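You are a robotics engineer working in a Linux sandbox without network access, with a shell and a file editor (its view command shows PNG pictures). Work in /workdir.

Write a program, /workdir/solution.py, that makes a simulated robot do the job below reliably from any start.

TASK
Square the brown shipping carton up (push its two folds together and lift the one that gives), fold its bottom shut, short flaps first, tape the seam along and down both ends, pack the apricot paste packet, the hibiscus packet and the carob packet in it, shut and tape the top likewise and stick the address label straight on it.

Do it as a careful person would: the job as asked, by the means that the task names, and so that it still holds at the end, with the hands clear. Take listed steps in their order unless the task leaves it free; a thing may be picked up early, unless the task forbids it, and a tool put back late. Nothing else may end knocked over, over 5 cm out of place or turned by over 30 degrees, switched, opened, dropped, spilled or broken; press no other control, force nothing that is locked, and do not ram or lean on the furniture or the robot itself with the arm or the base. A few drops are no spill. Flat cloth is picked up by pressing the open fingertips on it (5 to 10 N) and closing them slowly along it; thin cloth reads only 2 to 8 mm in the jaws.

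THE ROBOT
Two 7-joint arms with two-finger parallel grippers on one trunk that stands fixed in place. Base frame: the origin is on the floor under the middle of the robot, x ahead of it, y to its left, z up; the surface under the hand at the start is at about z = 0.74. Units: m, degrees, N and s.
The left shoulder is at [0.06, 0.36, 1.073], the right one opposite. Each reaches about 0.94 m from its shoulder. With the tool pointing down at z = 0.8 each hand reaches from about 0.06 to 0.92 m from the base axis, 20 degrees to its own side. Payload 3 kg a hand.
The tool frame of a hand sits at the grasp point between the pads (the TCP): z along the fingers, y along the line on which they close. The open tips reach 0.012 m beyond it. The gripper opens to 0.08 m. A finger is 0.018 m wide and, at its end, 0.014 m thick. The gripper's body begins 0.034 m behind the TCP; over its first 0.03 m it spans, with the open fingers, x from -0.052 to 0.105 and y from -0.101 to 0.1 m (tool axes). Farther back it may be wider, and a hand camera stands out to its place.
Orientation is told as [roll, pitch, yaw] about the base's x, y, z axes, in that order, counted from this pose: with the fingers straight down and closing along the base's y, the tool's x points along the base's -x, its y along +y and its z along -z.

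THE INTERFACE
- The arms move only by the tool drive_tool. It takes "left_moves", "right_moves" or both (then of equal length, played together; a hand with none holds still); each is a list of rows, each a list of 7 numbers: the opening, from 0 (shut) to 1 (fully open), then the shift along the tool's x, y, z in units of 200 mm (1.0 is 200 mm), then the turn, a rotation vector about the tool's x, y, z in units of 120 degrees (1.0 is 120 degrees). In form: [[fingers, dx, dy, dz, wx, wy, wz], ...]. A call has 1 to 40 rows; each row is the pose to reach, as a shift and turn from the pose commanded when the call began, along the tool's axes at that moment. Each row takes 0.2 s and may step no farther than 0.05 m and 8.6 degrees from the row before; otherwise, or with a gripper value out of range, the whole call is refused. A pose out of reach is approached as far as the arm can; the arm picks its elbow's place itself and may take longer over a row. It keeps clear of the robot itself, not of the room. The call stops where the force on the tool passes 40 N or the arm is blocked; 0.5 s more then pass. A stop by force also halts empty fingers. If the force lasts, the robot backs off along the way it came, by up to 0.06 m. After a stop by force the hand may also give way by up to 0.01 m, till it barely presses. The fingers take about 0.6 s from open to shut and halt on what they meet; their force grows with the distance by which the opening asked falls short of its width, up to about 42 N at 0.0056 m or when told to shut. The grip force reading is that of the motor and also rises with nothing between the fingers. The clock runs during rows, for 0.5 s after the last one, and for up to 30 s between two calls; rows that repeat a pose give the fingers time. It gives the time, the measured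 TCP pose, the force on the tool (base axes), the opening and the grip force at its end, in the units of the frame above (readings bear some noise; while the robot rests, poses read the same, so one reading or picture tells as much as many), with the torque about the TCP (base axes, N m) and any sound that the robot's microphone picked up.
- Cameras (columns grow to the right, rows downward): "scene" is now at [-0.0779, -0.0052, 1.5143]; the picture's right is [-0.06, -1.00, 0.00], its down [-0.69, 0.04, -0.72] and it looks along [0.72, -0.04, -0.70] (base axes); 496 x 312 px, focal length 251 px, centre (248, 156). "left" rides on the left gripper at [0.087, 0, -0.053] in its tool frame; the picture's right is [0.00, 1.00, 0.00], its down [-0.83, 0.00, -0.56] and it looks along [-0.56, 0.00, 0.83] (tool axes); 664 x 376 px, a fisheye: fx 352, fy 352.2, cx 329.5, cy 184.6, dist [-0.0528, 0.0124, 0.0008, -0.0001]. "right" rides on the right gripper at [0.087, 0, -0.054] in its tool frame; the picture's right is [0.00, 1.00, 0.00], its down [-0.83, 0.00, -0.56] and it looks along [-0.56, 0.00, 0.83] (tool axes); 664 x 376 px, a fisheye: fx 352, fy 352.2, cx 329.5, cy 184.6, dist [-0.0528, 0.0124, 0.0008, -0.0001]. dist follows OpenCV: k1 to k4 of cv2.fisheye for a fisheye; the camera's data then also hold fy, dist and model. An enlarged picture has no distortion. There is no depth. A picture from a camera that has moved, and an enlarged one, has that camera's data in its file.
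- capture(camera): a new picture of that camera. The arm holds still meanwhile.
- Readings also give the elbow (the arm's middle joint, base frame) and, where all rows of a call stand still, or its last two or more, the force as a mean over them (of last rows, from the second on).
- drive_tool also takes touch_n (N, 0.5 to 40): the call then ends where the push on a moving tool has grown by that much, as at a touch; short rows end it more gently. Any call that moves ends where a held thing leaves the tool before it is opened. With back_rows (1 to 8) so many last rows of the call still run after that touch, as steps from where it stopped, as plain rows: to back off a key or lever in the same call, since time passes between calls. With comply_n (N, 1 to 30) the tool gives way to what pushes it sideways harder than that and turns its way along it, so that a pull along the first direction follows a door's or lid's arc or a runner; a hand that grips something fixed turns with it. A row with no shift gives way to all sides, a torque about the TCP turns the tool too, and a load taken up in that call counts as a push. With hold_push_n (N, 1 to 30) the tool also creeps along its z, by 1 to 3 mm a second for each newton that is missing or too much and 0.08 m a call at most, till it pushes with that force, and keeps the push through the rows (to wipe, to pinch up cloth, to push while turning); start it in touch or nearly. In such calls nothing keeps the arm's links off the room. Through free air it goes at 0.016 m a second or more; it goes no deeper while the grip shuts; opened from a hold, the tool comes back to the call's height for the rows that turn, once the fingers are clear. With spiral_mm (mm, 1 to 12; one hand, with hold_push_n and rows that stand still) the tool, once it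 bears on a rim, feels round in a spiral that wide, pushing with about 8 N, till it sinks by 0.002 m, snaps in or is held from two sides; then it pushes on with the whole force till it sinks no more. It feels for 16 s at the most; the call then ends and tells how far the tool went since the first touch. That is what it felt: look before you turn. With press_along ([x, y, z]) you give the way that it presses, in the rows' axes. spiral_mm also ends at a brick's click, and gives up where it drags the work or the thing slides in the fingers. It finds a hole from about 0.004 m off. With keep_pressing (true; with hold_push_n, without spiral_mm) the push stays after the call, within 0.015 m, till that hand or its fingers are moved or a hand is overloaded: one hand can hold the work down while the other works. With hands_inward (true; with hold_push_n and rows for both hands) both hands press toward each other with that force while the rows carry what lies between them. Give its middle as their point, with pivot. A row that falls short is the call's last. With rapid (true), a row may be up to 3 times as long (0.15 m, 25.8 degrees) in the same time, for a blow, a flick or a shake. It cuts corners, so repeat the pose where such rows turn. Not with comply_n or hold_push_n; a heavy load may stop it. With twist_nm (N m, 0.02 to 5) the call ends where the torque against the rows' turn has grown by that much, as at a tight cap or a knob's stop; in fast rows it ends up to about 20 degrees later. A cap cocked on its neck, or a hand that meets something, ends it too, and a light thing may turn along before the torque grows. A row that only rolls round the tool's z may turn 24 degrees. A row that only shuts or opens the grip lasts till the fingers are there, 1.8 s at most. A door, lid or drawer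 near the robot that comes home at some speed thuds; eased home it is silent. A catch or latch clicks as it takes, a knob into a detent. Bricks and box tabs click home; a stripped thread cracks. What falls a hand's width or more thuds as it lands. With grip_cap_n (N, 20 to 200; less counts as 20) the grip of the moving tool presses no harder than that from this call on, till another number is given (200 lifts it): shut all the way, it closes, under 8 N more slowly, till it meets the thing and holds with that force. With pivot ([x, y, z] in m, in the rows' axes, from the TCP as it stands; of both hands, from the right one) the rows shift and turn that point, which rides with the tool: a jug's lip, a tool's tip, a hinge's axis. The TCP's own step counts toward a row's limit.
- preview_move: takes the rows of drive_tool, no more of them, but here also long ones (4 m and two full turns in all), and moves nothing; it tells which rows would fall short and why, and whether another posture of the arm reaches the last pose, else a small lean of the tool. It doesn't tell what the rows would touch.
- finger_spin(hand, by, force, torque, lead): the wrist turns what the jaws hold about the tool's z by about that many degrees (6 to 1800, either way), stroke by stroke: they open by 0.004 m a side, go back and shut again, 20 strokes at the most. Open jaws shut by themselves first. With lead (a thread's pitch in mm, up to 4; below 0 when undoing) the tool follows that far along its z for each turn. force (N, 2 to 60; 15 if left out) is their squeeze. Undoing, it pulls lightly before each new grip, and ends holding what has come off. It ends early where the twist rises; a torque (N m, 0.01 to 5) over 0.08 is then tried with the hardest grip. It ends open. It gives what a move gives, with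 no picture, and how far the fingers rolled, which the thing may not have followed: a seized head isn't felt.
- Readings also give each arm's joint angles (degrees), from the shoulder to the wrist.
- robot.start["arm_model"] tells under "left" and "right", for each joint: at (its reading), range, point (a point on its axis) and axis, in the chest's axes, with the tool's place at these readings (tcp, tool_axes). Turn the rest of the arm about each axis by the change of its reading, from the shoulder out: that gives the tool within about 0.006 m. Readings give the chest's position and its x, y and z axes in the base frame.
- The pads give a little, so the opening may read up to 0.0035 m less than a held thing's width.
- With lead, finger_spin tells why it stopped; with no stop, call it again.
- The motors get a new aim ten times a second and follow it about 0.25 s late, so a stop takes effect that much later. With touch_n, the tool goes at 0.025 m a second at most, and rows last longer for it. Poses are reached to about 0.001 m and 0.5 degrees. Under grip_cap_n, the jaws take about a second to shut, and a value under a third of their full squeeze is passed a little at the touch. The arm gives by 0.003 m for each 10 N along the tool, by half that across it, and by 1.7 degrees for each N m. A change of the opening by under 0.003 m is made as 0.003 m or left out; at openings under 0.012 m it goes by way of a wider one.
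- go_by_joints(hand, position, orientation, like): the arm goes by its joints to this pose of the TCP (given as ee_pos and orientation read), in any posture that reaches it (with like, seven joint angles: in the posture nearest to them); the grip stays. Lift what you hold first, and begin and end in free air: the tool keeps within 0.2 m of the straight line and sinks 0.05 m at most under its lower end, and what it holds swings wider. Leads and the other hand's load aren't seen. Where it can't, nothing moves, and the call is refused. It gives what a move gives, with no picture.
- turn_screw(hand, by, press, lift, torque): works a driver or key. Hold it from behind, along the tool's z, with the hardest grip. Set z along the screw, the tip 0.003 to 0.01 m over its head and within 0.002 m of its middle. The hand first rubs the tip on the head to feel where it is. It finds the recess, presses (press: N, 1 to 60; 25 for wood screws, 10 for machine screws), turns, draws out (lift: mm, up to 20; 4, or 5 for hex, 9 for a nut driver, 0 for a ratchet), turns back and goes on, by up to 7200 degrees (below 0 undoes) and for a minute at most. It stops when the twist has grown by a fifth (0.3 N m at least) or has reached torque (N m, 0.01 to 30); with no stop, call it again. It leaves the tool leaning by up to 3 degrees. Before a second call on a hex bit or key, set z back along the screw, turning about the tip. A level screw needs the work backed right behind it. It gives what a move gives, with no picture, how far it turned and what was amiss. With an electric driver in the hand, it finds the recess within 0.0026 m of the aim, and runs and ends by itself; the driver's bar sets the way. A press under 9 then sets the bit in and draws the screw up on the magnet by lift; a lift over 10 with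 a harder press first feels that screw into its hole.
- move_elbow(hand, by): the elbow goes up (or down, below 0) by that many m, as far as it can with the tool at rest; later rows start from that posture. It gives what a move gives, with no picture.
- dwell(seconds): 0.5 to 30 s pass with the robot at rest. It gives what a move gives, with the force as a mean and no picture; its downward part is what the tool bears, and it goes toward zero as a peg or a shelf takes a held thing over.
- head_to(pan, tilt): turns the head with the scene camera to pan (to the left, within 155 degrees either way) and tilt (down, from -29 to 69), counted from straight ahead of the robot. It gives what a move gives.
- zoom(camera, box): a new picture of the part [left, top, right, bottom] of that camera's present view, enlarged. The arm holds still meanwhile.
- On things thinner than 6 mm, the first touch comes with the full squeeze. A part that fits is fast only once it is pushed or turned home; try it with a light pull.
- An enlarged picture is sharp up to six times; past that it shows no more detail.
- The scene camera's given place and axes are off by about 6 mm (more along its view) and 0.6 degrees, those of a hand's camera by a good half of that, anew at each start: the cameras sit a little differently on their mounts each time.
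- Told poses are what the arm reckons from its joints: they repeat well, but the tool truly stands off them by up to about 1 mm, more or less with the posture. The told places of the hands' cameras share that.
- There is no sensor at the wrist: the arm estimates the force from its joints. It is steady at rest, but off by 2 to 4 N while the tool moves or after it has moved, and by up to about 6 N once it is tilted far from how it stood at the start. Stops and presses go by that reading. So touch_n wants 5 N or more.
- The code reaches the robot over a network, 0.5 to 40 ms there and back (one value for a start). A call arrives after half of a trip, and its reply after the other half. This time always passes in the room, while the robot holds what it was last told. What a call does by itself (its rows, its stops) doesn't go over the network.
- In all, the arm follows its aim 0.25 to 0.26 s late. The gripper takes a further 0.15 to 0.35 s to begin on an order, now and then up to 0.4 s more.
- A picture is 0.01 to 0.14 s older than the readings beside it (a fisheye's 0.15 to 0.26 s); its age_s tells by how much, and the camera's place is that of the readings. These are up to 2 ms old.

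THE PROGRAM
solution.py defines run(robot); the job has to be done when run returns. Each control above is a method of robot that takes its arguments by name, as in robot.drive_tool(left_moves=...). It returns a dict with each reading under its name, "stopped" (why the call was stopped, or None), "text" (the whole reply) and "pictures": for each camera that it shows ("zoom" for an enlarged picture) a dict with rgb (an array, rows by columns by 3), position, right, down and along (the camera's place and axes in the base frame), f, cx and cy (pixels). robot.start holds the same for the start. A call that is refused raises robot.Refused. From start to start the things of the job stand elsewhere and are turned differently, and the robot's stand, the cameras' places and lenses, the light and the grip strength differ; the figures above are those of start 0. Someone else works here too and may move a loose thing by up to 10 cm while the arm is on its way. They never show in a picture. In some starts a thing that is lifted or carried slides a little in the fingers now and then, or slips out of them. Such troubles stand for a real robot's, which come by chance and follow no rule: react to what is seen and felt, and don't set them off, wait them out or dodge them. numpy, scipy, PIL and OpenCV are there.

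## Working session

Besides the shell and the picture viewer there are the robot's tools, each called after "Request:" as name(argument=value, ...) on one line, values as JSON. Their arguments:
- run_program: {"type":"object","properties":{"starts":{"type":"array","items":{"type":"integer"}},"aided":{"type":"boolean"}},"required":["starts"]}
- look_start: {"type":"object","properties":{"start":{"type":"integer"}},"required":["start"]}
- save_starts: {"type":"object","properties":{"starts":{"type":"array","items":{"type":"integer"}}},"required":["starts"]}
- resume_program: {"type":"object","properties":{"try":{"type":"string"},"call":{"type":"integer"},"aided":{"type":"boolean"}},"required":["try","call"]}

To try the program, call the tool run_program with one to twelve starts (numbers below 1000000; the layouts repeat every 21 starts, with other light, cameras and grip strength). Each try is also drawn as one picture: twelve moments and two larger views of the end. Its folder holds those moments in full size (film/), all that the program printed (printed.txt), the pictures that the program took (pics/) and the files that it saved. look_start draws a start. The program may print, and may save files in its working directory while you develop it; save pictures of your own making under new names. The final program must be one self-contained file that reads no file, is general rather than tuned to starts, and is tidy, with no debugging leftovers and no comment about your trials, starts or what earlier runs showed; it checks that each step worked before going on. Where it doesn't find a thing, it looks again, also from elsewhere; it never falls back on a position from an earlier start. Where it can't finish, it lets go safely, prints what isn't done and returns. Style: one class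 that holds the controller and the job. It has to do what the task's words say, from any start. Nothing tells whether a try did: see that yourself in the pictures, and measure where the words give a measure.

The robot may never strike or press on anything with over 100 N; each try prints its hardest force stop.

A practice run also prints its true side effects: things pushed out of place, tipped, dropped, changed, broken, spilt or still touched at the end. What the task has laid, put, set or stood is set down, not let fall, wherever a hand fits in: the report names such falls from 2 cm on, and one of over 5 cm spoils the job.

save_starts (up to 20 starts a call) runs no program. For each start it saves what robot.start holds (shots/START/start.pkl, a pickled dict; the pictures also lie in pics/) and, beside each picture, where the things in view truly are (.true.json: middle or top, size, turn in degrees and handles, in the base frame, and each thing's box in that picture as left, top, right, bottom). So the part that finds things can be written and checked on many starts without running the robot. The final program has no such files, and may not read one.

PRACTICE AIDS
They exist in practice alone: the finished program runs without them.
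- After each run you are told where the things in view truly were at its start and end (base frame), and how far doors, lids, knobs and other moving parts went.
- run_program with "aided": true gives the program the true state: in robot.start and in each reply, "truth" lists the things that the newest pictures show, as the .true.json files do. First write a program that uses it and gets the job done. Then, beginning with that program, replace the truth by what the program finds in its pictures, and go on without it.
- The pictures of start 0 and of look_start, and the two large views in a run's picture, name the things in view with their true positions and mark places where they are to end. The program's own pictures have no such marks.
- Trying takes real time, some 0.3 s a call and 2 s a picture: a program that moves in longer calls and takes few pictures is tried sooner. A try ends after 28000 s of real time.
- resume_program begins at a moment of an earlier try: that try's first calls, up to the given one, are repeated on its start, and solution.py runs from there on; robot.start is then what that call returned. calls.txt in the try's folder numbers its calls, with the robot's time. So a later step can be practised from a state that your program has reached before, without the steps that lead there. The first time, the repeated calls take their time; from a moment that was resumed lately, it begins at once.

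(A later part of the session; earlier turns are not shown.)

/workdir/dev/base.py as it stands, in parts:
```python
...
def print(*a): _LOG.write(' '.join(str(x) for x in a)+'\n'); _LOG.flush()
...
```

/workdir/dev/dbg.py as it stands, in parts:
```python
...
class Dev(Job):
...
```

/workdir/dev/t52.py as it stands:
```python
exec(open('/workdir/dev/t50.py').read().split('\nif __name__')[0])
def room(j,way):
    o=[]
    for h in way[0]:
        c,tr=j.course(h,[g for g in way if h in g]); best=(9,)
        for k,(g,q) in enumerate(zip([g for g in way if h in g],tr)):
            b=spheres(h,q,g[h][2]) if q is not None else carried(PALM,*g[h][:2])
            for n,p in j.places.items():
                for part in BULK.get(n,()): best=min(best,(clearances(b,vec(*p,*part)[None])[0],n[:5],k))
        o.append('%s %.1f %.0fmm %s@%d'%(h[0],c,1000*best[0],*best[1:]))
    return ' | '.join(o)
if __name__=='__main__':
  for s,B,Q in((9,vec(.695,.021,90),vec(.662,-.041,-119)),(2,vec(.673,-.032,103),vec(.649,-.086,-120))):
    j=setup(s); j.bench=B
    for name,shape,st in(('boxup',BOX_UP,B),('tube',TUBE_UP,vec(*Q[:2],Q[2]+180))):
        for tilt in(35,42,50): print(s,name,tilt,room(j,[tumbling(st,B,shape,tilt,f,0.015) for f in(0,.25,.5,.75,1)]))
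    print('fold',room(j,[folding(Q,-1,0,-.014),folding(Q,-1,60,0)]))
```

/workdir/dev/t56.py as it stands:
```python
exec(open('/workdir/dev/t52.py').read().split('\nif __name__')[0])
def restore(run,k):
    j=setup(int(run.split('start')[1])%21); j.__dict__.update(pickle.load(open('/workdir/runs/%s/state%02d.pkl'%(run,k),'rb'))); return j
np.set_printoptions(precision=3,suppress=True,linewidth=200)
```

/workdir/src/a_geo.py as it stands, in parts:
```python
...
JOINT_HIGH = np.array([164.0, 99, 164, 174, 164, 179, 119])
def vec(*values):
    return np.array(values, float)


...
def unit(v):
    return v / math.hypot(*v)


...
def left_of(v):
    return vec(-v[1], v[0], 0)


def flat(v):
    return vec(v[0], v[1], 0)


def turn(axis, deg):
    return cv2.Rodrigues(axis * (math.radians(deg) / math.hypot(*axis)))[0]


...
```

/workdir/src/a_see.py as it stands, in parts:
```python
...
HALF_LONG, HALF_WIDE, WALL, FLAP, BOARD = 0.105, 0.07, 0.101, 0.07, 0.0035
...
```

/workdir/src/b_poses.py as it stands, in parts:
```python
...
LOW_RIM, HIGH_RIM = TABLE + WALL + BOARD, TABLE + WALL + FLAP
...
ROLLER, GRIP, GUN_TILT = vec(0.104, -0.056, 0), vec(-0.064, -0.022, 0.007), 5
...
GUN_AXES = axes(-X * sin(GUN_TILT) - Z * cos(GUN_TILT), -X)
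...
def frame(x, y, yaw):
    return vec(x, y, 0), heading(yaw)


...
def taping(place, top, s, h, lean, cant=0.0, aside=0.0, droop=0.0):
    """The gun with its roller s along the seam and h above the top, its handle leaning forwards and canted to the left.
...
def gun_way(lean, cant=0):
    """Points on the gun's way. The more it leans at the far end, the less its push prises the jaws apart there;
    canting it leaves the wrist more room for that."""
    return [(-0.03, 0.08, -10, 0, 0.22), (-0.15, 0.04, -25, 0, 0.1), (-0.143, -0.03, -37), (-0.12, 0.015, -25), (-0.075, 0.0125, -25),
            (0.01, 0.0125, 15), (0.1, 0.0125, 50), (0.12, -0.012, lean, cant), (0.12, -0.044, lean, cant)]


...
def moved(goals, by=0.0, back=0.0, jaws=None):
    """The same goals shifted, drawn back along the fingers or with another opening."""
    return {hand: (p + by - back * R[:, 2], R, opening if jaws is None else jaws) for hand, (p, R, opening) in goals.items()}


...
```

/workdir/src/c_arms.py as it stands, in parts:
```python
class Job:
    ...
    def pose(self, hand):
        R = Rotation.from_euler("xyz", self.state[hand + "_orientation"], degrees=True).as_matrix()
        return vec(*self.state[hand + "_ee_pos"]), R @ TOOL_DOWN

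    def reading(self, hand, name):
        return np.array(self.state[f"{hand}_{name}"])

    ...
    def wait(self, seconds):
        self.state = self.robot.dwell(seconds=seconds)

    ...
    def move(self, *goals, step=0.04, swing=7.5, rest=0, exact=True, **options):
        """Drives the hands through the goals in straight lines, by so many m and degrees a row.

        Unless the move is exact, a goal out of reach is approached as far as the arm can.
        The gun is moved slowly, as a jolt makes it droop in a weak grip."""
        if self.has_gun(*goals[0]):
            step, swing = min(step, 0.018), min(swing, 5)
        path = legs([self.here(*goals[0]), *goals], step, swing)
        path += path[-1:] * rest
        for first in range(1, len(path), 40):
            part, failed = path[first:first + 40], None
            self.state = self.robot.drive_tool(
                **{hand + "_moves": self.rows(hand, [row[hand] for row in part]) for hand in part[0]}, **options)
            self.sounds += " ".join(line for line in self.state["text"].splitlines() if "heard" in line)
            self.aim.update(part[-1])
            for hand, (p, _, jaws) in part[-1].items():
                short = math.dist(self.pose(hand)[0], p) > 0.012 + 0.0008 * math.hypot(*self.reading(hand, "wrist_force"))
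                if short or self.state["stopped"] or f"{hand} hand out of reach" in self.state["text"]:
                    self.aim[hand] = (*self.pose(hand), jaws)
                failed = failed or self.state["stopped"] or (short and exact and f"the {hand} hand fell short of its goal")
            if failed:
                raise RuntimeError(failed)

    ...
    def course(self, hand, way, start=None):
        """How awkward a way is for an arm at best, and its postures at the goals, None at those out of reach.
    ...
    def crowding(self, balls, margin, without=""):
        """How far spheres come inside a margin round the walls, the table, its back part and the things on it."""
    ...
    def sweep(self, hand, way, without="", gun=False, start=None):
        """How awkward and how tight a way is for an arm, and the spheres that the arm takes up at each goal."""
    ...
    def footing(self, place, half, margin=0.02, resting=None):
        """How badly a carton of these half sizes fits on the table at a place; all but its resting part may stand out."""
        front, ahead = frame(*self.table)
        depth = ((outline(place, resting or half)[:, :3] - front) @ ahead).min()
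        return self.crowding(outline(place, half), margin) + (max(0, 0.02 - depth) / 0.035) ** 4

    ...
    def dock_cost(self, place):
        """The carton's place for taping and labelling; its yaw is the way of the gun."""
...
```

View /workdir/tmp/m.png

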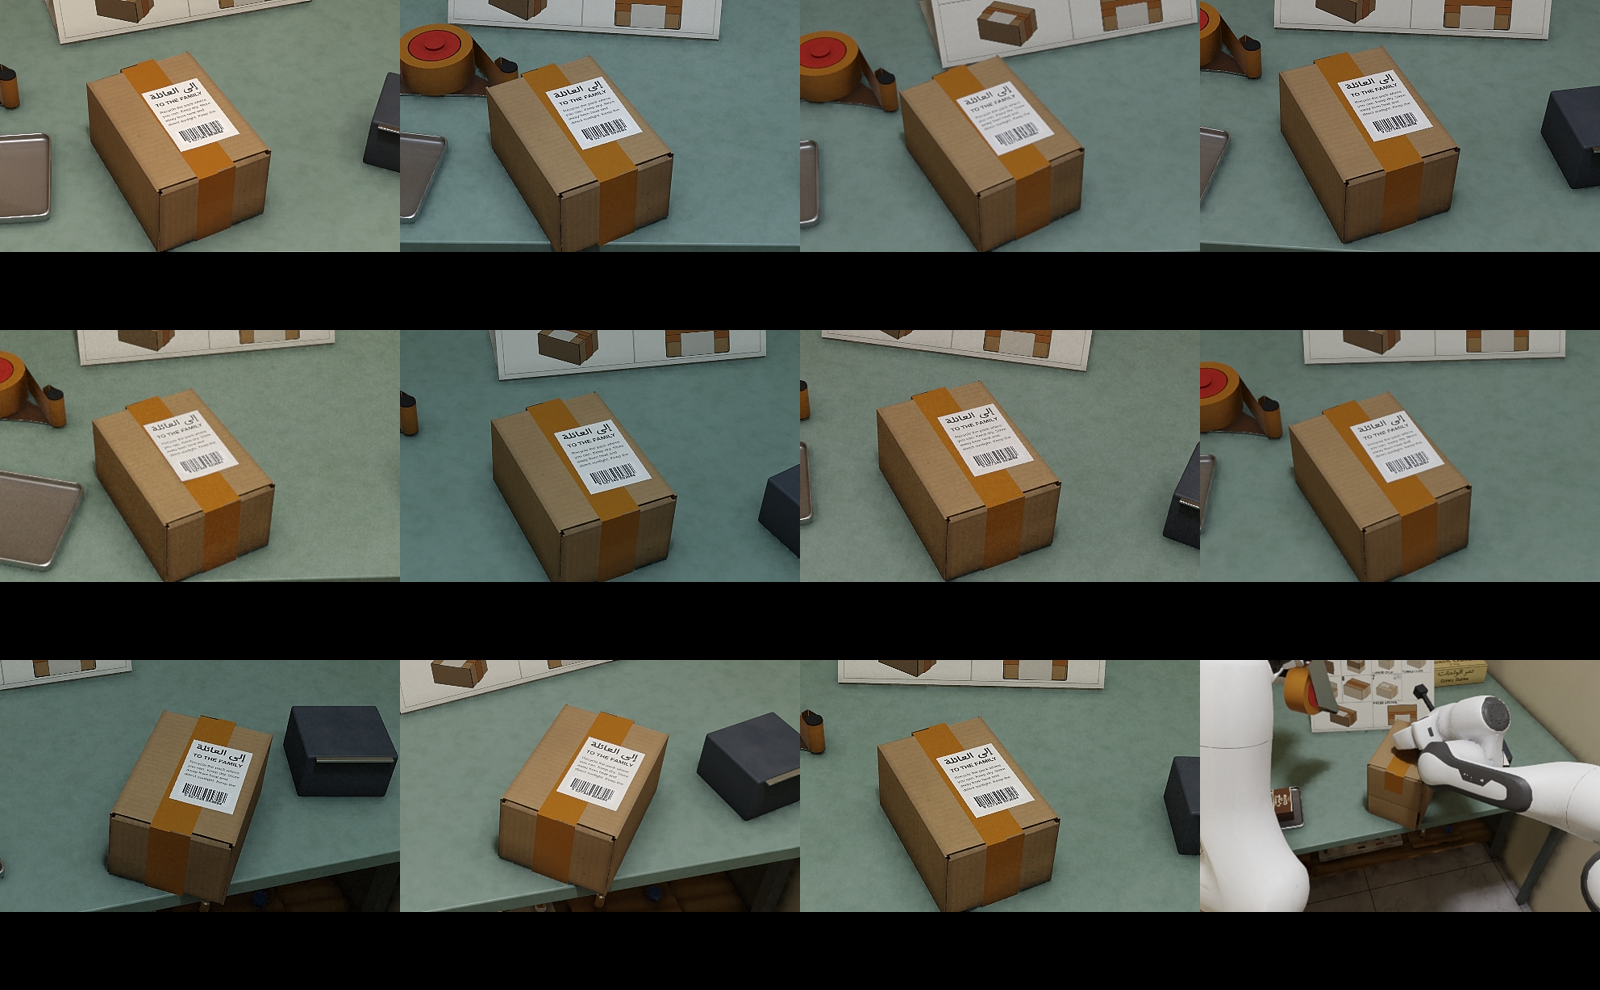

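```bash
cd /workdir && grep -H "WAY" runs/096_start*/log.txt | cut -c6-90; cat dev/far.sh; dev/far.sh 096_start46 | cut -c1-220 | head -30; grep PLAN runs/096_start{46,1}/log.txt | cut -c1-130; grep -n "" runs/097_start67/calls.txt | sed -n '120,150p' | tr '\n' ';'
```

```text
096_start1/log.txt:   WAY (54, 0) grip 26.5
096_start1/log.txt:   WAY (58, 0) grip 25.9
096_start12/log.txt:   WAY (68, 8) grip 21.9
096_start12/log.txt:   WAY (68, 8) grip 21.9
096_start15/log.txt:   WAY (64, 8) grip 22.2
096_start15/log.txt:   WAY (66, 8) grip 22.2
096_start15/log.txt:   WAY (64, 0) grip 21.3
096_start16/log.txt:   WAY (52, 0) grip 25.7
096_start16/log.txt:   WAY (56, 0) grip 26.5
096_start24/log.txt:   WAY (52, 0) grip 34.9
096_start24/log.txt:   WAY (52, 0) grip 34.9
096_start27/log.txt:   WAY (52, 0) grip 35.6
096_start27/log.txt:   WAY (52, 0) grip 35.4
096_start32/log.txt:   WAY (64, 8) grip 24.1
096_start32/log.txt:   WAY (62, 0) grip 24.2
096_start34/log.txt:   WAY (58, 0) grip 28.8
096_start34/log.txt:   WAY (58, 0) grip 28.3
096_start38/log.txt:   WAY (58, 0) grip 29.0
096_start38/log.txt:   WAY (58, 0) grip 29.1
096_start40/log.txt:   WAY (52, 0) grip 43.3
096_start40/log.txt:   WAY (52, 0) grip 42.6
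096_start46/log.txt:   WAY (52, 0) grip 39.1
096_start46/log.txt:   WAY (52, 0) grip 39.4
096_start8/log.txt:   WAY (66, 8) grip 23.9
096_start8/log.txt:   WAY (64, 0) grip 23.9
#!/bin/bash
# far.sh run : the far wall of each taping
awk '/tape_wall/ {split($0,a,"L\\["); split(a[2],b," "); if (seen) print; } /steady /{ } /press_top/{seen=1} /STEP/{seen=0; if ($2==7||$2==16) print} /NOTE/{ if (seen && ($0 ~ /rip|snap|reach/) && last ~ /tape_wall/) print } /^#/{last=$0}' /workdir/runs/$1/log.txt | sed 's/attempt.tape.run_tape.//; s/work\.//; s/ t[0-9]* / /; s/tape_wall.roll dr | //; s/||.*HELD red t//; s/tilt.*//; s/q\[\([^ ]* \)\{6\}/q7[/' | cut -c1-150
STEP 7 tape the bottom at call 130 t=303
#197 L[856 347 1037] F[-2 -2 -3] T[-0.19 -0.13 0.65] o21.8 q7[116] [-31 17 5]g39 
#198 L[855 346 1036] F[-2 -3 -4] T[-0.20 -0.13 0.45] o21.8 q7[117] [-32 18 5]g39 
#199 L[852 346 1036] F[1 -2 -4] T[0.01 -0.35 0.44] o21.8 q7[116] [-32 17 5]g39 
#200 L[851 346 1035] F[4 -2 -3] T[-0.04 -0.71 0.38] o21.8 q7[115] [-32 17 6]g39 
   NOTE 200 ['heard: rip']
#201 L[851 347 1034] F[5 -3 -3] T[-0.04 -0.95 0.51] o21.8 q7[116] [-32 17 5]g39 
#202 L[852 346 1002] F[4 -2 -2] T[-0.11 -0.71 0.31] o21.8 q7[115] [-32 16 5]g39 
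   NOTE 202 ['heard: rip, rip']
STEP 16 tape the top at call 419 t=867
#485 L[851 342 967] F[-1 -2 -3] T[-0.11 -0.18 0.29] o21.8 q7[111] [-31 17 6]g39 
#486 L[853 343 963] F[-2 -2 -2] T[-0.10 -0.25 0.35] o21.8 q7[113] [-31 17 6]g39 
#487 L[850 342 964] F[-1 -2 -3] T[-0.23 -0.21 0.37] o21.8 q7[112] [-31 17 5]g39 
#488 L[848 342 962] F[3 -1 -3] T[-0.05 -0.68 0.44] o21.8 q7[111] [-31 17 6]g40 
   NOTE 488 ['heard: rip']
#489 L[847 342 964] F[4 -0 -4] T[-0.05 -0.76 0.38] o21.8 q7[110] [-31 17 6]g39 
#490 L[846 342 964] F[6 -0 -3] T[0.03 -0.90 0.43] o21.8 q7[110] [-31 17 6]g39 
#491 L[845 342 932] F[5 -1 -1] T[0.19 -0.94 0.32] o21.8 q7[108] [-32 16 5]g39 
   NOTE 491 ['heard: rip, rip']
runs/096_start46/log.txt:   PLAN bench_cost [629 313 90] [0.7 0.1 0.1 1.4 1.8] None
runs/096_start46/log.txt:   PLAN berth_cost [644 322 90] [0.2 0.0 0.0 0.1 0.1 0.9] None
runs/096_start46/log.txt:   PLAN dock_cost [538 381 11] [4.9 3.0 2.2 5.4 0.8 0.2 1.1] far 63
runs/096_start46/log.txt:   PLAN dock_cost [617 309 8] [3.0 2.5 1.6 2.8 0.9 0.2 1.1] far 52
runs/096_start46/log.txt:   PLAN squaring_cost [623 339 -128] [1.4 0.1 0.2 2.9] far 52
runs/096_start1/log.txt:   PLAN bench_cost [598 325 88] [1.2 0.1 0.1 0.5 2.3] None
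runs/096_start1/log.txt:   PLAN berth_cost [640 298 99] [0.8 0.1 0.0 0.0 0.0 0.8] None
runs/096_start1/log.txt:   PLAN dock_cost [534 365 13] [5.5 4.7 0.9 10.7 0.7 0.2 0.6] far 63
runs/096_start1/log.txt:   PLAN dock_cost [616 306 9] [1.5 2.1 1.2 3.1 0.8 0.2 0.5] far 52
runs/096_start1/log.txt:   PLAN squaring_cost [623 314 -92] [2.6 0.5 0.5 1.9] far 52
runs/096_start1/log.txt:   PLAN squaring_cost [623 314 -92] [0.7 0.6 0.5 1.9] far 52
120:120 270.4 s drive_tool;121:121 271.7 s drive_tool;122:122 272.6 s drive_tool;123:123 274.2 s go_by_joints;124:124 275.8 s go_by_joints;125:125 275.8 s zoom;126:126 277.3 s drive_tool;127:127 280.8 s go_by_joints;128:128 282.5 s go_by_joints;129:129 284.0 s go_by_joints;130:130 285.5 s drive_tool;131:131 292.4 s drive_tool;132:132 302.9 s dwell;133:133 305.0 s drive_tool;134:134 306.2 s drive_tool;135:135 309.5 s go_by_joints;136:136 311.3 s go_by_joints;137:137 313.1 s go_by_joints;138:138 313.1 s zoom;139:139 313.5 s zoom;140:140 314.9 s drive_tool;141:141 318.2 s go_by_joints;142:142 319.9 s drive_tool;143:143 320.9 s dwell;144:144 320.9 s capture;145:145 322.4 s drive_tool;146:146 327.5 s drive_tool;147:147 329.6 s drive_tool;148:148 330.6 s dwell;149:149 330.6 s capture;150:150 334.2 s drive_tool;
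```

```bash
cd /workdir && cat > dev/t107.py <<'E'
exec(open('/workdir/dev/t56.py').read())
j=restore('096_start46',7); print(j.table,j.dock,j.places)
for dock in (j.dock,):
  for top in (HIGH_RIM+BOARD,LOW_RIM):
    for lean,cant in ((52,0),(58,0),(63,0),(68,0),(68,8)):
        way=[taping(dock,top,*p) for p in gun_way(lean,cant)]
        c,tr=j.course('left',way); s,balls=j.sweep('left',way,gun=True)
        print(top,lean,cant,'course %.1f sweep %.1f crowd %.1f'%(c,s,j.crowding(np.vstack(balls),0.015)),tr[2].round() if tr[2] is not None else None,tr[-1].round() if tr[-1] is not None else None)
E
python3 dev/t107.py x
```

```text
[ 0.498  0.28  44.597] [0.617 0.309 7.881] {'carton': array([  0.652,   0.373, 238.948]), 'label': array([ 0.826,  0.161, 29.507]), 'tape gun': array([  0.487,   0.8  , 303.286]), 'apricot paste packet': array([ 0.276,  0.707, 39.98 ]), 'hibiscus packet': array([ 0.331,  0.651, 49.153]), 'carob packet': array([ 0.393,  0.591, 37.813]), 'tray': array([  0.334,   0.649, -44.783])}
0.9145 52 0 course 2.9 sweep 2.9 crowd 0.0 [-57.  -5.  29. 163.  71. 104. -18.] [-30.  65.  29.  59.  68.  83. 114.]
0.9145 58 0 course 58.6 sweep 58.8 crowd 0.2 [-57.  -5.  29. 163.  71. 104. -18.] None
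0.9145 63 0 course 59.6 sweep 62.1 crowd 2.4 [-57.  -5.  29. 163.  71. 104. -18.] None
0.9145 68 0 course 61.3 sweep 71.9 crowd 10.7 [-57.  -5.  29. 163.  71. 104. -18.] None
0.9145 68 8 course 61.2 sweep 79.9 crowd 18.7 [-57.  -5.  29. 163.  71. 104. -18.] None
0.8444999999999999 52 0 course 2.5 sweep 2.5 crowd 0.0 [ 33.  22. -56. 158.  76. 114. -33.] [  4.  76. -41.  55. 129. 110. 114.]
0.8444999999999999 58 0 course 59.7 sweep 59.9 crowd 0.2 [ 33.  22. -56. 158.  76. 114. -33.] None
0.8444999999999999 63 0 course 60.8 sweep 63.6 crowd 2.8 [ 33.  22. -56. 158.  76. 114. -33.] None
0.8444999999999999 68 0 course 61.8 sweep 83.2 crowd 21.4 [ 33.  22. -56. 158.  76. 114. -33.] None
0.8444999999999999 68 8 course 62.7 sweep 155.6 crowd 92.9 [ 33.  22. -56. 158.  76. 114. -33.] None
```

```bash
cd /workdir && cat > dev/t108.py <<'E'
exec(open('/workdir/dev/t56.py').read())
j=restore(sys.argv[2],7); front,ahead=frame(*j.table); side=left_of(ahead); print(j.table,j.dock)
res=[]
for depth in (0.09,0.12,0.16,0.2,0.24):
  for s in np.arange(-0.12,0.2,0.04):
    for yaw in range(-20,71,10):
        p=vec(*(front+depth*ahead+s*side)[:2],yaw); f=j.footing(p,(HALF_LONG+BOARD,HALF_WIDE+BOARD))
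        if f>8: continue
        best=None
        for cant in (-8,0,8):
            c=0
            for top in (HIGH_RIM,LOW_RIM):
                c+=j.sweep('left',[taping(p,top,*q) for q in gun_way(62,cant)],gun=True)[0]
                if c>45: c+=45; break
            if best is None or c<best[0]: best=(c,cant)
        res.append((f+best[0],f,best,depth,s,p))
res.sort(key=lambda r:r[0])
for r in res[:14]:
    j.gun_way=gun_way(62,r[2][1]); print('%.1f cant %d depth %.2f side %.2f'%(r[0],r[2][1],r[3],r[4]),r[5],np.round(list(j.dock_cost(r[5])),1),flush=True)
E
time (python3 dev/t108.py x 096_start46 > tmp/a.txt & python3 dev/t108.py x 096_start16 > tmp/b.txt; wait); cat tmp/a.txt tmp/b.txt
```

```text
[ 0.498  0.28  44.597] [0.617 0.309 7.881]
9.8 cant -8 depth 0.09 side 0.08 [  0.506   0.4   -10.   ] [ 5.2  1.6 20.6  3.  66.8 32.1  1.4]
16.3 cant 8 depth 0.12 side -0.12 [ 0.668  0.279 50.   ] [ 0.   8.  33.3  8.3 33.7 38.6 66.8]
16.9 cant -8 depth 0.12 side 0.08 [ 0.527  0.421 10.   ] [ 0.6  7.5 82.9  8.7 30.6 60.3  1.1]
23.1 cant -8 depth 0.12 side 0.04 [ 0.555  0.393 20.   ] [ 0.5  5.4 56.5 17.2 29.7 31.2  1.4]
27.0 cant 0 depth 0.12 side 0.00 [ 0.583  0.364 20.   ] [ 0.5 15.3 29.8 11.3 29.5 31.1  1.2]
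31.4 cant -8 depth 0.12 side 0.08 [ 0.527  0.421 20.   ] [ 0.5  5.  50.1 26.  30.  31.8  1.2]
46.9 cant -8 depth 0.09 side 0.08 [  0.506   0.4   -20.   ] [ 2.3 41.3 61.5  3.3 78.5 33.9  2.2]
94.8 cant 8 depth 0.16 side -0.12 [ 0.696  0.307 70.   ] [ 0.  76.2 72.4 49.8 73.1 44.  88.2]
95.3 cant 8 depth 0.16 side -0.04 [ 0.64   0.364 30.   ] [ 0.  98.8 32.2 50.3 32.  35.3 40.9]
98.0 cant 8 depth 0.16 side -0.12 [ 0.696  0.307 50.   ] [ 0.  68.  35.5 53.  36.3 39.9 65.1]
100.7 cant 0 depth 0.20 side -0.12 [ 0.725  0.335 60.   ] [  0.  164.9  72.3  55.7  72.9  72.5  68. ]
101.1 cant -8 depth 0.16 side -0.08 [ 0.668  0.336 30.   ] [  0.  115.   32.3  56.1  32.   35.4  57.9]
101.3 cant 0 depth 0.12 side -0.04 [ 0.611  0.336 20.   ] [ 0.5  5.4 29.5 55.8 29.9 31.1  1.3]
102.4 cant 0 depth 0.20 side -0.08 [ 0.696  0.364 60.   ] [  0.  166.6  71.5  57.4  72.2  72.1  60.2]
[ 0.496  0.283 44.018] [0.61  0.323 5.872]
16.5 cant 8 depth 0.12 side -0.12 [ 0.666  0.28  50.   ] [ 0.   8.  33.2  8.4 33.6 38.6 64.7]
16.5 cant -8 depth 0.12 side 0.08 [ 0.527  0.424 10.   ] [ 2.6  6.7 83.1  7.3 31.5 60.5  4.3]
23.1 cant -8 depth 0.12 side 0.04 [ 0.555  0.395 20.   ] [ 0.5  5.3 57.2 17.3 29.8 31.3  0.9]
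24.5 cant 0 depth 0.12 side 0.00 [ 0.582  0.367 20.   ] [ 0.5 13.4 29.8 10.6 29.6 31.2  0.7]
25.5 cant -8 depth 0.12 side 0.08 [ 0.527  0.424 20.   ] [ 0.5  4.8 50.2 20.1 30.1 32.   0.7]
95.0 cant 8 depth 0.16 side -0.12 [ 0.695  0.308 70.   ] [ 0.  86.1 72.3 50.  73.  44.  87.1]
96.4 cant 8 depth 0.16 side -0.04 [ 0.639  0.366 30.   ] [ 0.  98.6 32.3 51.4 32.1 35.4 31.1]
96.8 cant 8 depth 0.16 side -0.12 [ 0.695  0.308 50.   ] [ 0.  65.7 35.5 51.8 36.2 39.8 60.2]
100.8 cant 0 depth 0.20 side -0.12 [ 0.723  0.336 60.   ] [  0.  160.1  72.2  55.8  72.8  72.5  64.3]
101.2 cant 0 depth 0.12 side -0.04 [ 0.61   0.338 20.   ] [ 0.5  5.3 29.6 55.7 29.9 31.1  0.4]
102.5 cant 0 depth 0.20 side -0.08 [ 0.696  0.365 60.   ] [  0.  161.8  71.5  57.5  72.2  72.1  55.2]
102.8 cant -8 depth 0.16 side -0.08 [ 0.667  0.337 30.   ] [  0.  116.8  32.3  57.8  32.   35.4  57.1]
103.4 cant 0 depth 0.12 side -0.08 [ 0.638  0.309 20.   ] [ 0.5 58.7 29.7 57.9 29.7 31.2  9.6]
103.9 cant 0 depth 0.16 side -0.12 [ 0.695  0.308 40.   ] [ 0.  92.3 33.4 58.9 33.6 37.2 56.1]
real	0m9.508s
user	0m18.163s
sys	0m0.152s
```

View /workdir/runs/097_start67/film.png

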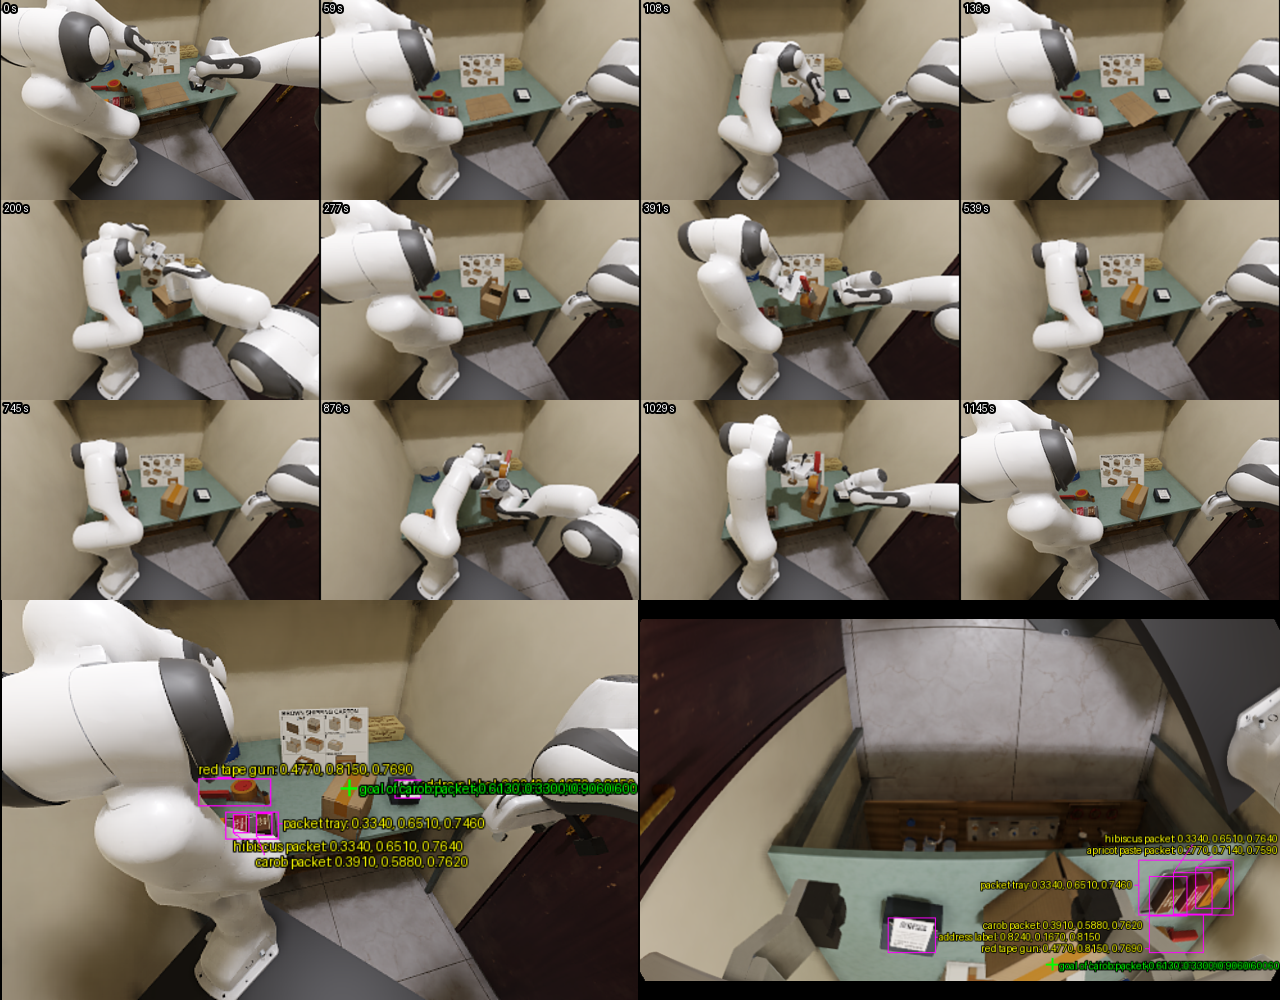

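```bash
cd /workdir; awk 'NR>=170 && NR<=250 {printf "%s:%s(%.1f) ", $1, substr($4,1,2), $2-p; } {p=$2}' runs/097_start67/calls.txt; echo; sed -n '/^#178 /,/^#206 /p' runs/096_start46/log.txt | grep '^#' | awk '{print $1,$2,$3,$4}' | sed 's/work.attempt.tape.//' | tr '\n' ';'; echo; dev/far.sh 096_start15 | head -32
```

```text
170:dr(1.5) 171:dr(0.7) 172:dr(1.0) 173:dr(0.7) 174:dr(2.9) 175:dr(5.3) 176:dr(0.9) 177:dr(0.7) 178:dr(0.7) 179:dr(2.3) 180:dr(1.3) 181:dr(2.3) 182:dr(5.5) 183:dr(5.5) 184:dr(5.5) 185:dr(5.5) 186:dr(0.7) 187:dr(5.5) 188:dr(0.7) 189:dr(0.7) 190:dr(2.1) 191:dr(0.7) 192:dr(1.0) 193:dr(1.3) 194:go(6.9) 195:dr(0.9) 196:dr(1.8) 197:dr(4.5) 198:dr(0.7) 199:dr(0.7) 200:dr(0.7) 201:dr(0.7) 202:dr(4.6) 203:dr(0.7) 204:dr(0.8) 205:dr(0.7) 206:dr(0.7) 207:dr(0.7) 208:dr(0.9) 209:dr(0.7) 210:dr(0.7) 211:dr(0.7) 212:dr(0.7) 213:dr(0.7) 214:dr(0.7) 215:dr(0.7) 216:dr(0.7) 217:dr(0.7) 218:dr(0.7) 219:dr(0.7) 220:dr(0.7) 221:dr(0.7) 222:dr(0.7) 223:dr(0.7) 224:dr(2.7) 225:dr(1.0) 226:dr(2.7) 227:dr(2.3) 228:dr(2.3) 229:dr(1.3) 230:dr(1.7) 231:dr(2.0) 232:dw(2.5) 233:dr(1.5) 234:dr(1.3) 235:dr(2.3) 236:go(1.5) 237:go(1.3) 238:dr(0.7) 239:dr(8.6) 240:dr(1.3) 241:go(1.8) 242:dr(3.5) 243:dr(4.2) 244:dr(1.7) 245:dr(1.1) 246:dr(1.3) 247:dr(1.1) 248:dr(1.6) 249:go(3.0) 250:zo(0.0) 
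#178 t394 run_tape.press_top.roll dr;#179 t400 run_tape.press_top.roll dr;#180 t405 run_tape.press_top.roll dr;#181 t406 run_tape.press_top.roll dr;#182 t407 run_tape.press_top.roll dr;#183 t412 run_tape.press_top.roll dr;#184 t414 run_tape.press_top.roll dr;#185 t415 run_tape.press_top.roll dr;#186 t416 run_tape.steady.approach.rise dr;#187 t417 run_tape.steady.approach dr;#188 t423 run_tape.steady.approach.swing_to go;#189 t424 run_tape.steady.approach dr;#190 t425 run_tape.steady dr;#191 t429 run_tape.steady dr;#192 t430 run_tape.steady dr;#193 t430 run_tape.steady dr;#194 t431 run_tape.steady dr;#195 t432 run_tape.steady dr;#196 t436 run_tape.roll dr;#197 t437 run_tape.tape_wall.roll dr;#198 t438 run_tape.tape_wall.roll dr;#199 t439 run_tape.tape_wall.roll dr;#200 t439 run_tape.tape_wall.roll dr;#201 t440 run_tape.tape_wall.roll dr;#202 t443 run_tape.tape_wall.roll dr;#203 t444 run_tape.withdraw dr;#204 t446 run_tape dr;#205 t448 run_tape dr;#206 t451 run_tape dr;
STEP 7 tape the bottom at call 110 t=252
#177 L[918 126 1019] F[-1 -0 -6] T[0.15 -0.75 0.42] o21.9 q7[110] [-30 17 8]g22 
#178 L[921 126 1012] F[2 -1 -6] T[0.08 -0.69 0.24] o21.9 q7[113] [-29 17 8]g21 
#179 L[923 127 1006] F[-1 -2 -4] T[0.32 -0.55 0.46] o21.9 q7[116] [-29 18 8]g22 
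#180 L[922 127 1005] F[2 -1 -5] T[0.38 -0.66 0.50] o21.9 q7[116] [-30 18 8]g22 
#181 L[920 126 1003] F[4 -1 -5] T[0.36 -0.77 0.43] o22.5 q7[116] [-31 16 8]g22 
#182 L[920 125 1002] F[3 -0 -4] T[0.43 -0.73 0.55] o22.5 q7[116] [-31 16 8]g22 
#183 L[918 124 1000] F[3 -0 -3] T[0.60 -0.76 0.55] o23.1 q7[116] [-32 15 7]g22 
#184 L[916 123 999] F[2 -1 -4] T[0.36 -0.75 0.62] o23.7 q7[117] [-32 14 7]g22 
#185 L[914 122 998] F[2 -1 -4] T[0.29 -0.69 0.43] o24.0 q7[117] [-32 13 7]g22 
#186 L[911 120 997] F[3 2 -4] T[0.56 -0.82 0.12] o24.3 q7[116] [-32 13 8]g22 
#187 L[909 119 996] F[3 0 -5] T[0.40 -0.87 0.19] o24.9 q7[116] [-32 12 7]g22 
#188 L[908 118 995] F[2 1 -3] T[0.58 -0.76 0.32] o25.2 q7[117] [-33 10 7]g22 
#189 L[905 116 995] F[2 -0 -3] T[0.51 -0.87 0.35] o25.5 q7[116] [-33 10 7]g22 
#190 L[902 115 993] F[2 0 -5] T[0.38 -0.88 0.32] o25.8 q7[116] [-33 9 7]g22 
#191 L[900 114 994] F[2 -0 -5] T[0.40 -0.98 0.41] o26.1 q7[116] [-32 9 6]g22 
#192 L[898 112 961] F[4 -0 -4] T[0.46 -1.03 0.26] o26.1 q7[114] [-32 8 6]g22 
STEP 7 tape the bottom at call 218 t=455
#283 L[921 129 1014] F[1 -2 -4] T[0.42 -0.60 0.39] o21.9 q7[109] [-30 17 8]g22 
#284 L[924 130 1008] F[1 -2 -5] T[0.23 -0.83 0.50] o21.9 q7[113] [-30 17 8]g22 
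#285 L[926 130 1001] F[1 -2 -5] T[0.26 -0.63 0.42] o21.9 q7[116] [-30 17 7]g22 
#286 L[926 129 998] F[3 0 -5] T[0.24 -0.87 0.36] o21.9 q7[116] [-30 17 8]g22 
#287 L[923 129 999] F[4 -0 -5] T[0.27 -0.89 0.37] o22.5 q7[115] [-31 17 8]g22 
   NOTE 287 ['heard: rip']
#288 L[921 128 967] F[4 0 -4] T[0.30 -1.09 0.35] o22.8 q7[113] [-32 16 7]g22 
   NOTE 288 ['heard: rip']
STEP 16 tape the top at call 496 t=1012
#560 L[919 112 951] F[-0 -1 -4] T[0.35 -0.56 0.42] o21.9 q7[110] [-30 17 7]g22 
#561 L[922 113 944] F[1 0 -5] T[0.19 -0.56 0.04] o21.9 q7[114] [-30 17 7]g22 
#562 L[923 114 940] F[0 0 -4] T[0.29 -0.43 0.27] o21.9 q7[116] [-30 17 8]g22 
#563 L[921 113 939] F[0 2 -2] T[0.69 -0.48 0.35] o21.9 q7[115] [-30 18 7]g22 
#564 L[920 113 936] F[2 1 -3] T[0.73 -0.81 0.50] o22.2 q7[116] [-31 16 7]g22 
```

```bash
cd /workdir && cat > dev/exp.sh <<'E'
#!/bin/bash
# exp.sh file : a dev build whose run() is the given experiment on the state of layout 4
cd /workdir; cat src/head.py src/a_geo.py src/a_see.py src/b_poses.py src/c_arms.py src/d_look.py src/e_steps.py dev/dbg.py $1 > solution.py; python3 -c "import ast;ast.parse(open('solution.py').read())"
E
chmod +x dev/exp.sh; cat > dev/x1.py <<'E'

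def run(robot):
    j=Dev(robot); j.load='tape gun'; j.aim['left']=(*j.pose('left'),0.0); j.aim['right']=(*j.pose('right'),1.0)
    p,R=j.pose('left'); G=R@GUN_AXES.T; t=unit(flat(-G[:,0])); n=left_of(t); w0=j.reading('left','opening')
    def show(tag):
        print(tag,'open %.1f'%(1000*(j.reading('left','opening')-w0)),'F %.1f'%(j.reading('left','wrist_force')@t),'T %.2f'%(j.reading('left','torque')@n),'in %.1f down %.1f'%(1000*(p-j.pose('left')[0])@t,1000*(p-j.pose('left')[0])[2]),'q7 %.0f'%j.reading('left','joint angles')[6],j.sounds); j.sounds=''
    def at(d,h,more=0):
        roller=p+G@(ROLLER-GRIP); T=turn(n,more)
        return {'left':(roller-d*t-h*Z+T@(p-roller),T@R,0.0)}
    print('grip',j.reading('left','grip_force'),'lean %.1f'%math.degrees(math.acos(-G[2,0]))); show('start')
    room=JOINT_HIGH[6]-2-j.reading('left','joint angles')[6]; more=float(np.clip(room/1.5,-2,6)); d=0
    for _ in range(10):
        d+=0.002; j.move(at(d,0,more),step=0.003,exact=False); show('push')
        if j.reading('left','opening')>w0+0.0002: break
    STROKE
    j.move(at(d-0.008,0.032,more),step=0.003,exact=False); show('off')
    j.move(at(d-0.004,0.032,-17),swing=2,exact=False); show('cut')
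    j.move(at(d-0.04,0.026,-17),step=0.004,exact=False); show('away')
    j.move(at(d-0.06,0.0,-17),step=0.01,exact=False)
    j.move(moved(at(d-0.06,0.0,-17),0.08*n),step=0.01,exact=False); j.wait(0.5)
    robot.capture(camera='left')
E
sed 's/STROKE/j.move(at(d+0.012,0.016,more),at(d+0.024,0.032,more),step=0.03,exact=False); show("stroke")/' dev/x1.py > tmp/x.py; sed -i 's/min(step, 0.018)/min(step, 0.018)/' src/c_arms.py; dev/exp.sh tmp/x.py; sed -i 's/step, swing = min(step, 0.018), min(swing, 5)/swing = min(swing, 5)/' solution.py
```

```text
(no output)
```

Request:
resume_program(try="097_start67", call=203, aided=true)

```text
start 67: the program ran to its end; ended at 467 s after 15 calls; force stops 0; side effects: parcel back bottom is still touched; parcel front bottom is still touched; parcel gun is still touched; picture: runs/098_start67/film.png
truly, at the start (base frame, m): brown shipping carton middle [0.562, 0.436, 0.742], turned -45.0 degrees; apricot paste packet middle [0.277, 0.714, 0.759], turned 42.0 degrees; brown shipping carton inside top [0.53, 0.404, 0.813], turned -45.0 degrees; hibiscus packet middle [0.334, 0.651, 0.764], turned 42.0 degrees; carob packet middle [0.391, 0.588, 0.762], turned 42.0 degrees; address label middle [0.824, 0.167, 0.815], turned -58.0 degrees; brown shipping carton left wall middle [0.537, 0.46, 0.748], turned to 2.0 degrees (shut 90.0, open 0.0); brown shipping carton left bottom flap middle [0.479, 0.402, 0.748], turned to 0.0 degrees (shut 90.0, open 0.0); brown shipping carton front bottom flap middle [0.501, 0.374, 0.742], turned to 0.0 degrees (shut 90.0, open 0.0); brown shipping carton left top flap middle [0.595, 0.519, 0.748], turned to 0.0 degrees (shut 90.0, open 0.0); brown shipping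 carton back bottom flap middle [0.6, 0.276, 0.751], turned to 0.0 degrees (shut 90.0, open 0.0); brown shipping carton right bottom flap middle [0.628, 0.254, 0.744], turned to -0.0 degrees (shut 90.0, open 0.0); brown shipping carton front top flap middle [0.622, 0.497, 0.742], turned to 0.0 degrees (shut 90.0, open 0.0); packet tray middle [0.334, 0.651, 0.746], turned -48.0 degrees; brown shipping carton back wall middle [0.661, 0.337, 0.751], turned to 178.0 degrees (shut 90.0, open 0.0); brown shipping carton back top flap middle [0.722, 0.398, 0.751], turned to 0.0 degrees (shut 90.0, open 0.0)
truly, at the end (base frame, m): brown shipping carton middle [0.603, 0.404, 0.861], turned -173.0 degrees; apricot paste packet middle [0.277, 0.714, 0.759], turned 42.0 degrees; hibiscus packet middle [0.334, 0.651, 0.764], turned 42.0 degrees; carob packet middle [0.391, 0.588, 0.762], turned 42.0 degrees; address label middle [0.824, 0.167, 0.815], turned -58.0 degrees; brown shipping carton right bottom flap middle [0.537, 0.322, 0.908], turned to 90.0 degrees (shut 90.0, open 0.0); red tape gun middle [0.815, 0.428, 1.035], turned -178.0 degrees; brown shipping carton back bottom flap middle [0.609, 0.296, 0.912], turned to 90.3 degrees (shut 90.0, open 0.0); brown shipping carton front bottom flap middle [0.607, 0.368, 0.912], turned to 90.3 degrees (shut 90.0, open 0.0); brown shipping carton right wall middle [0.502, 0.32, 0.861], turned to 87.2 degrees (shut 90.0, open 0.0); brown shipping carton back wall middle [0.613, 0.26, 0.861], turned to 92.8 degrees (shut 90.0, open 0.0); brown shipping carton right top flap middle [0.502, 0.32, 0.779], turned to 0.0 degrees (shut 90.0, open 0.0); brown shipping carton back top flap middle [0.613, 0.26, 0.775], turned to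 -0.8 degrees (shut 90.0, open 0.0); parcel leaflet middle [0.909, 0.615, 0.873], turned -55.0 degrees; label feeder middle [0.846, 0.181, 0.777], turned -58.0 degrees; packet tray middle [0.334, 0.651, 0.746], turned -48.0 degrees
truly, parts that move: brown shipping carton left wall turns from 90 (shut) to 0 (open) degrees: 2 at the start, 2 to 135 on the way, 87.2 at the end; brown shipping carton left bottom flap turns from 90 (shut) to 0 (open) degrees: 0 at the start, 0 to 146.5 on the way, 90 at the end; brown shipping carton front bottom flap turns from 90 (shut) to 0 (open) degrees: 0 at the start, 0 to 90.4 on the way, 90.3 at the end; brown shipping carton left top flap turns from 90 (shut) to 0 (open) degrees: 0 at the start, 0 to 0 on the way, 0 at the end; brown shipping carton back bottom flap turns from 90 (shut) to 0 (open) degrees: 0 at the start, -0.2 to 90.3 on the way, 90.3 at the end; brown shipping carton right bottom flap turns from 90 (shut) to 0 (open) degrees: -0 at the start, -0 to 147.8 on the way, 90 at the end; brown shipping carton front top flap turns from 90 (shut) to 0 (open) degrees: 0 at the start, -0.7 to 2.4 on the way, 2.3 at the end; brown shipping carton back wall turns from 90 (shut) to 0 (open) degrees: 178 at the start, 45 to 178 on the way, 92.8 at the end
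grip 19.6 lean 50.1
start open 0.0 F 1.7 T -0.11 in 0.0 down 0.0 q7 115 
push open 0.0 F 0.8 T -0.43 in -1.2 down 2.8 q7 116 
push open 0.0 F 2.2 T -0.28 in 1.4 down 2.8 q7 116 
push open 0.0 F 1.8 T -0.16 in 3.1 down 2.9 q7 115 
push open 0.0 F 1.6 T -0.46 in 4.7 down 2.8 q7 115 
push open 0.0 F 3.2 T -0.52 in 6.4 down 3.3 q7 114 
push open 0.0 F 3.1 T -0.40 in 7.9 down 3.4 q7 114 
push open 0.2 F 5.0 T -0.53 in 9.9 down 2.6 q7 113 
stroke open 3.5 F 8.6 T -0.63 in 33.9 down 32.8 q7 107 heard: snap
off open 3.5 F 0.3 T -0.18 in 3.1 down 34.7 q7 114 
cut open 3.5 F 2.2 T -0.36 in 53.8 down 7.6 q7 89 
away open 3.5 F -0.9 T 0.01 in 17.6 down 1.3 q7 95
```

```bash
cd /workdir && cp old/final_097.py solution.py && cmp old/final_097.py solution.py && wc -l solution.py && python -c "import ast;ast.parse(open('solution.py').read());print('ok')" && grep -n "open(\|imwrite\|truth\|pickle\|\.save" solution.py | head -20; ls runs | tail -20
```

```text
1608 solution.py
ok
096_start27
096_start32
096_start34
096_start38
096_start40
096_start46
096_start8
097_start23
097_start26
097_start28
097_start30
097_start31
097_start35
097_start39
097_start42
097_start43
097_start58
097_start59
097_start67
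098_start67
```

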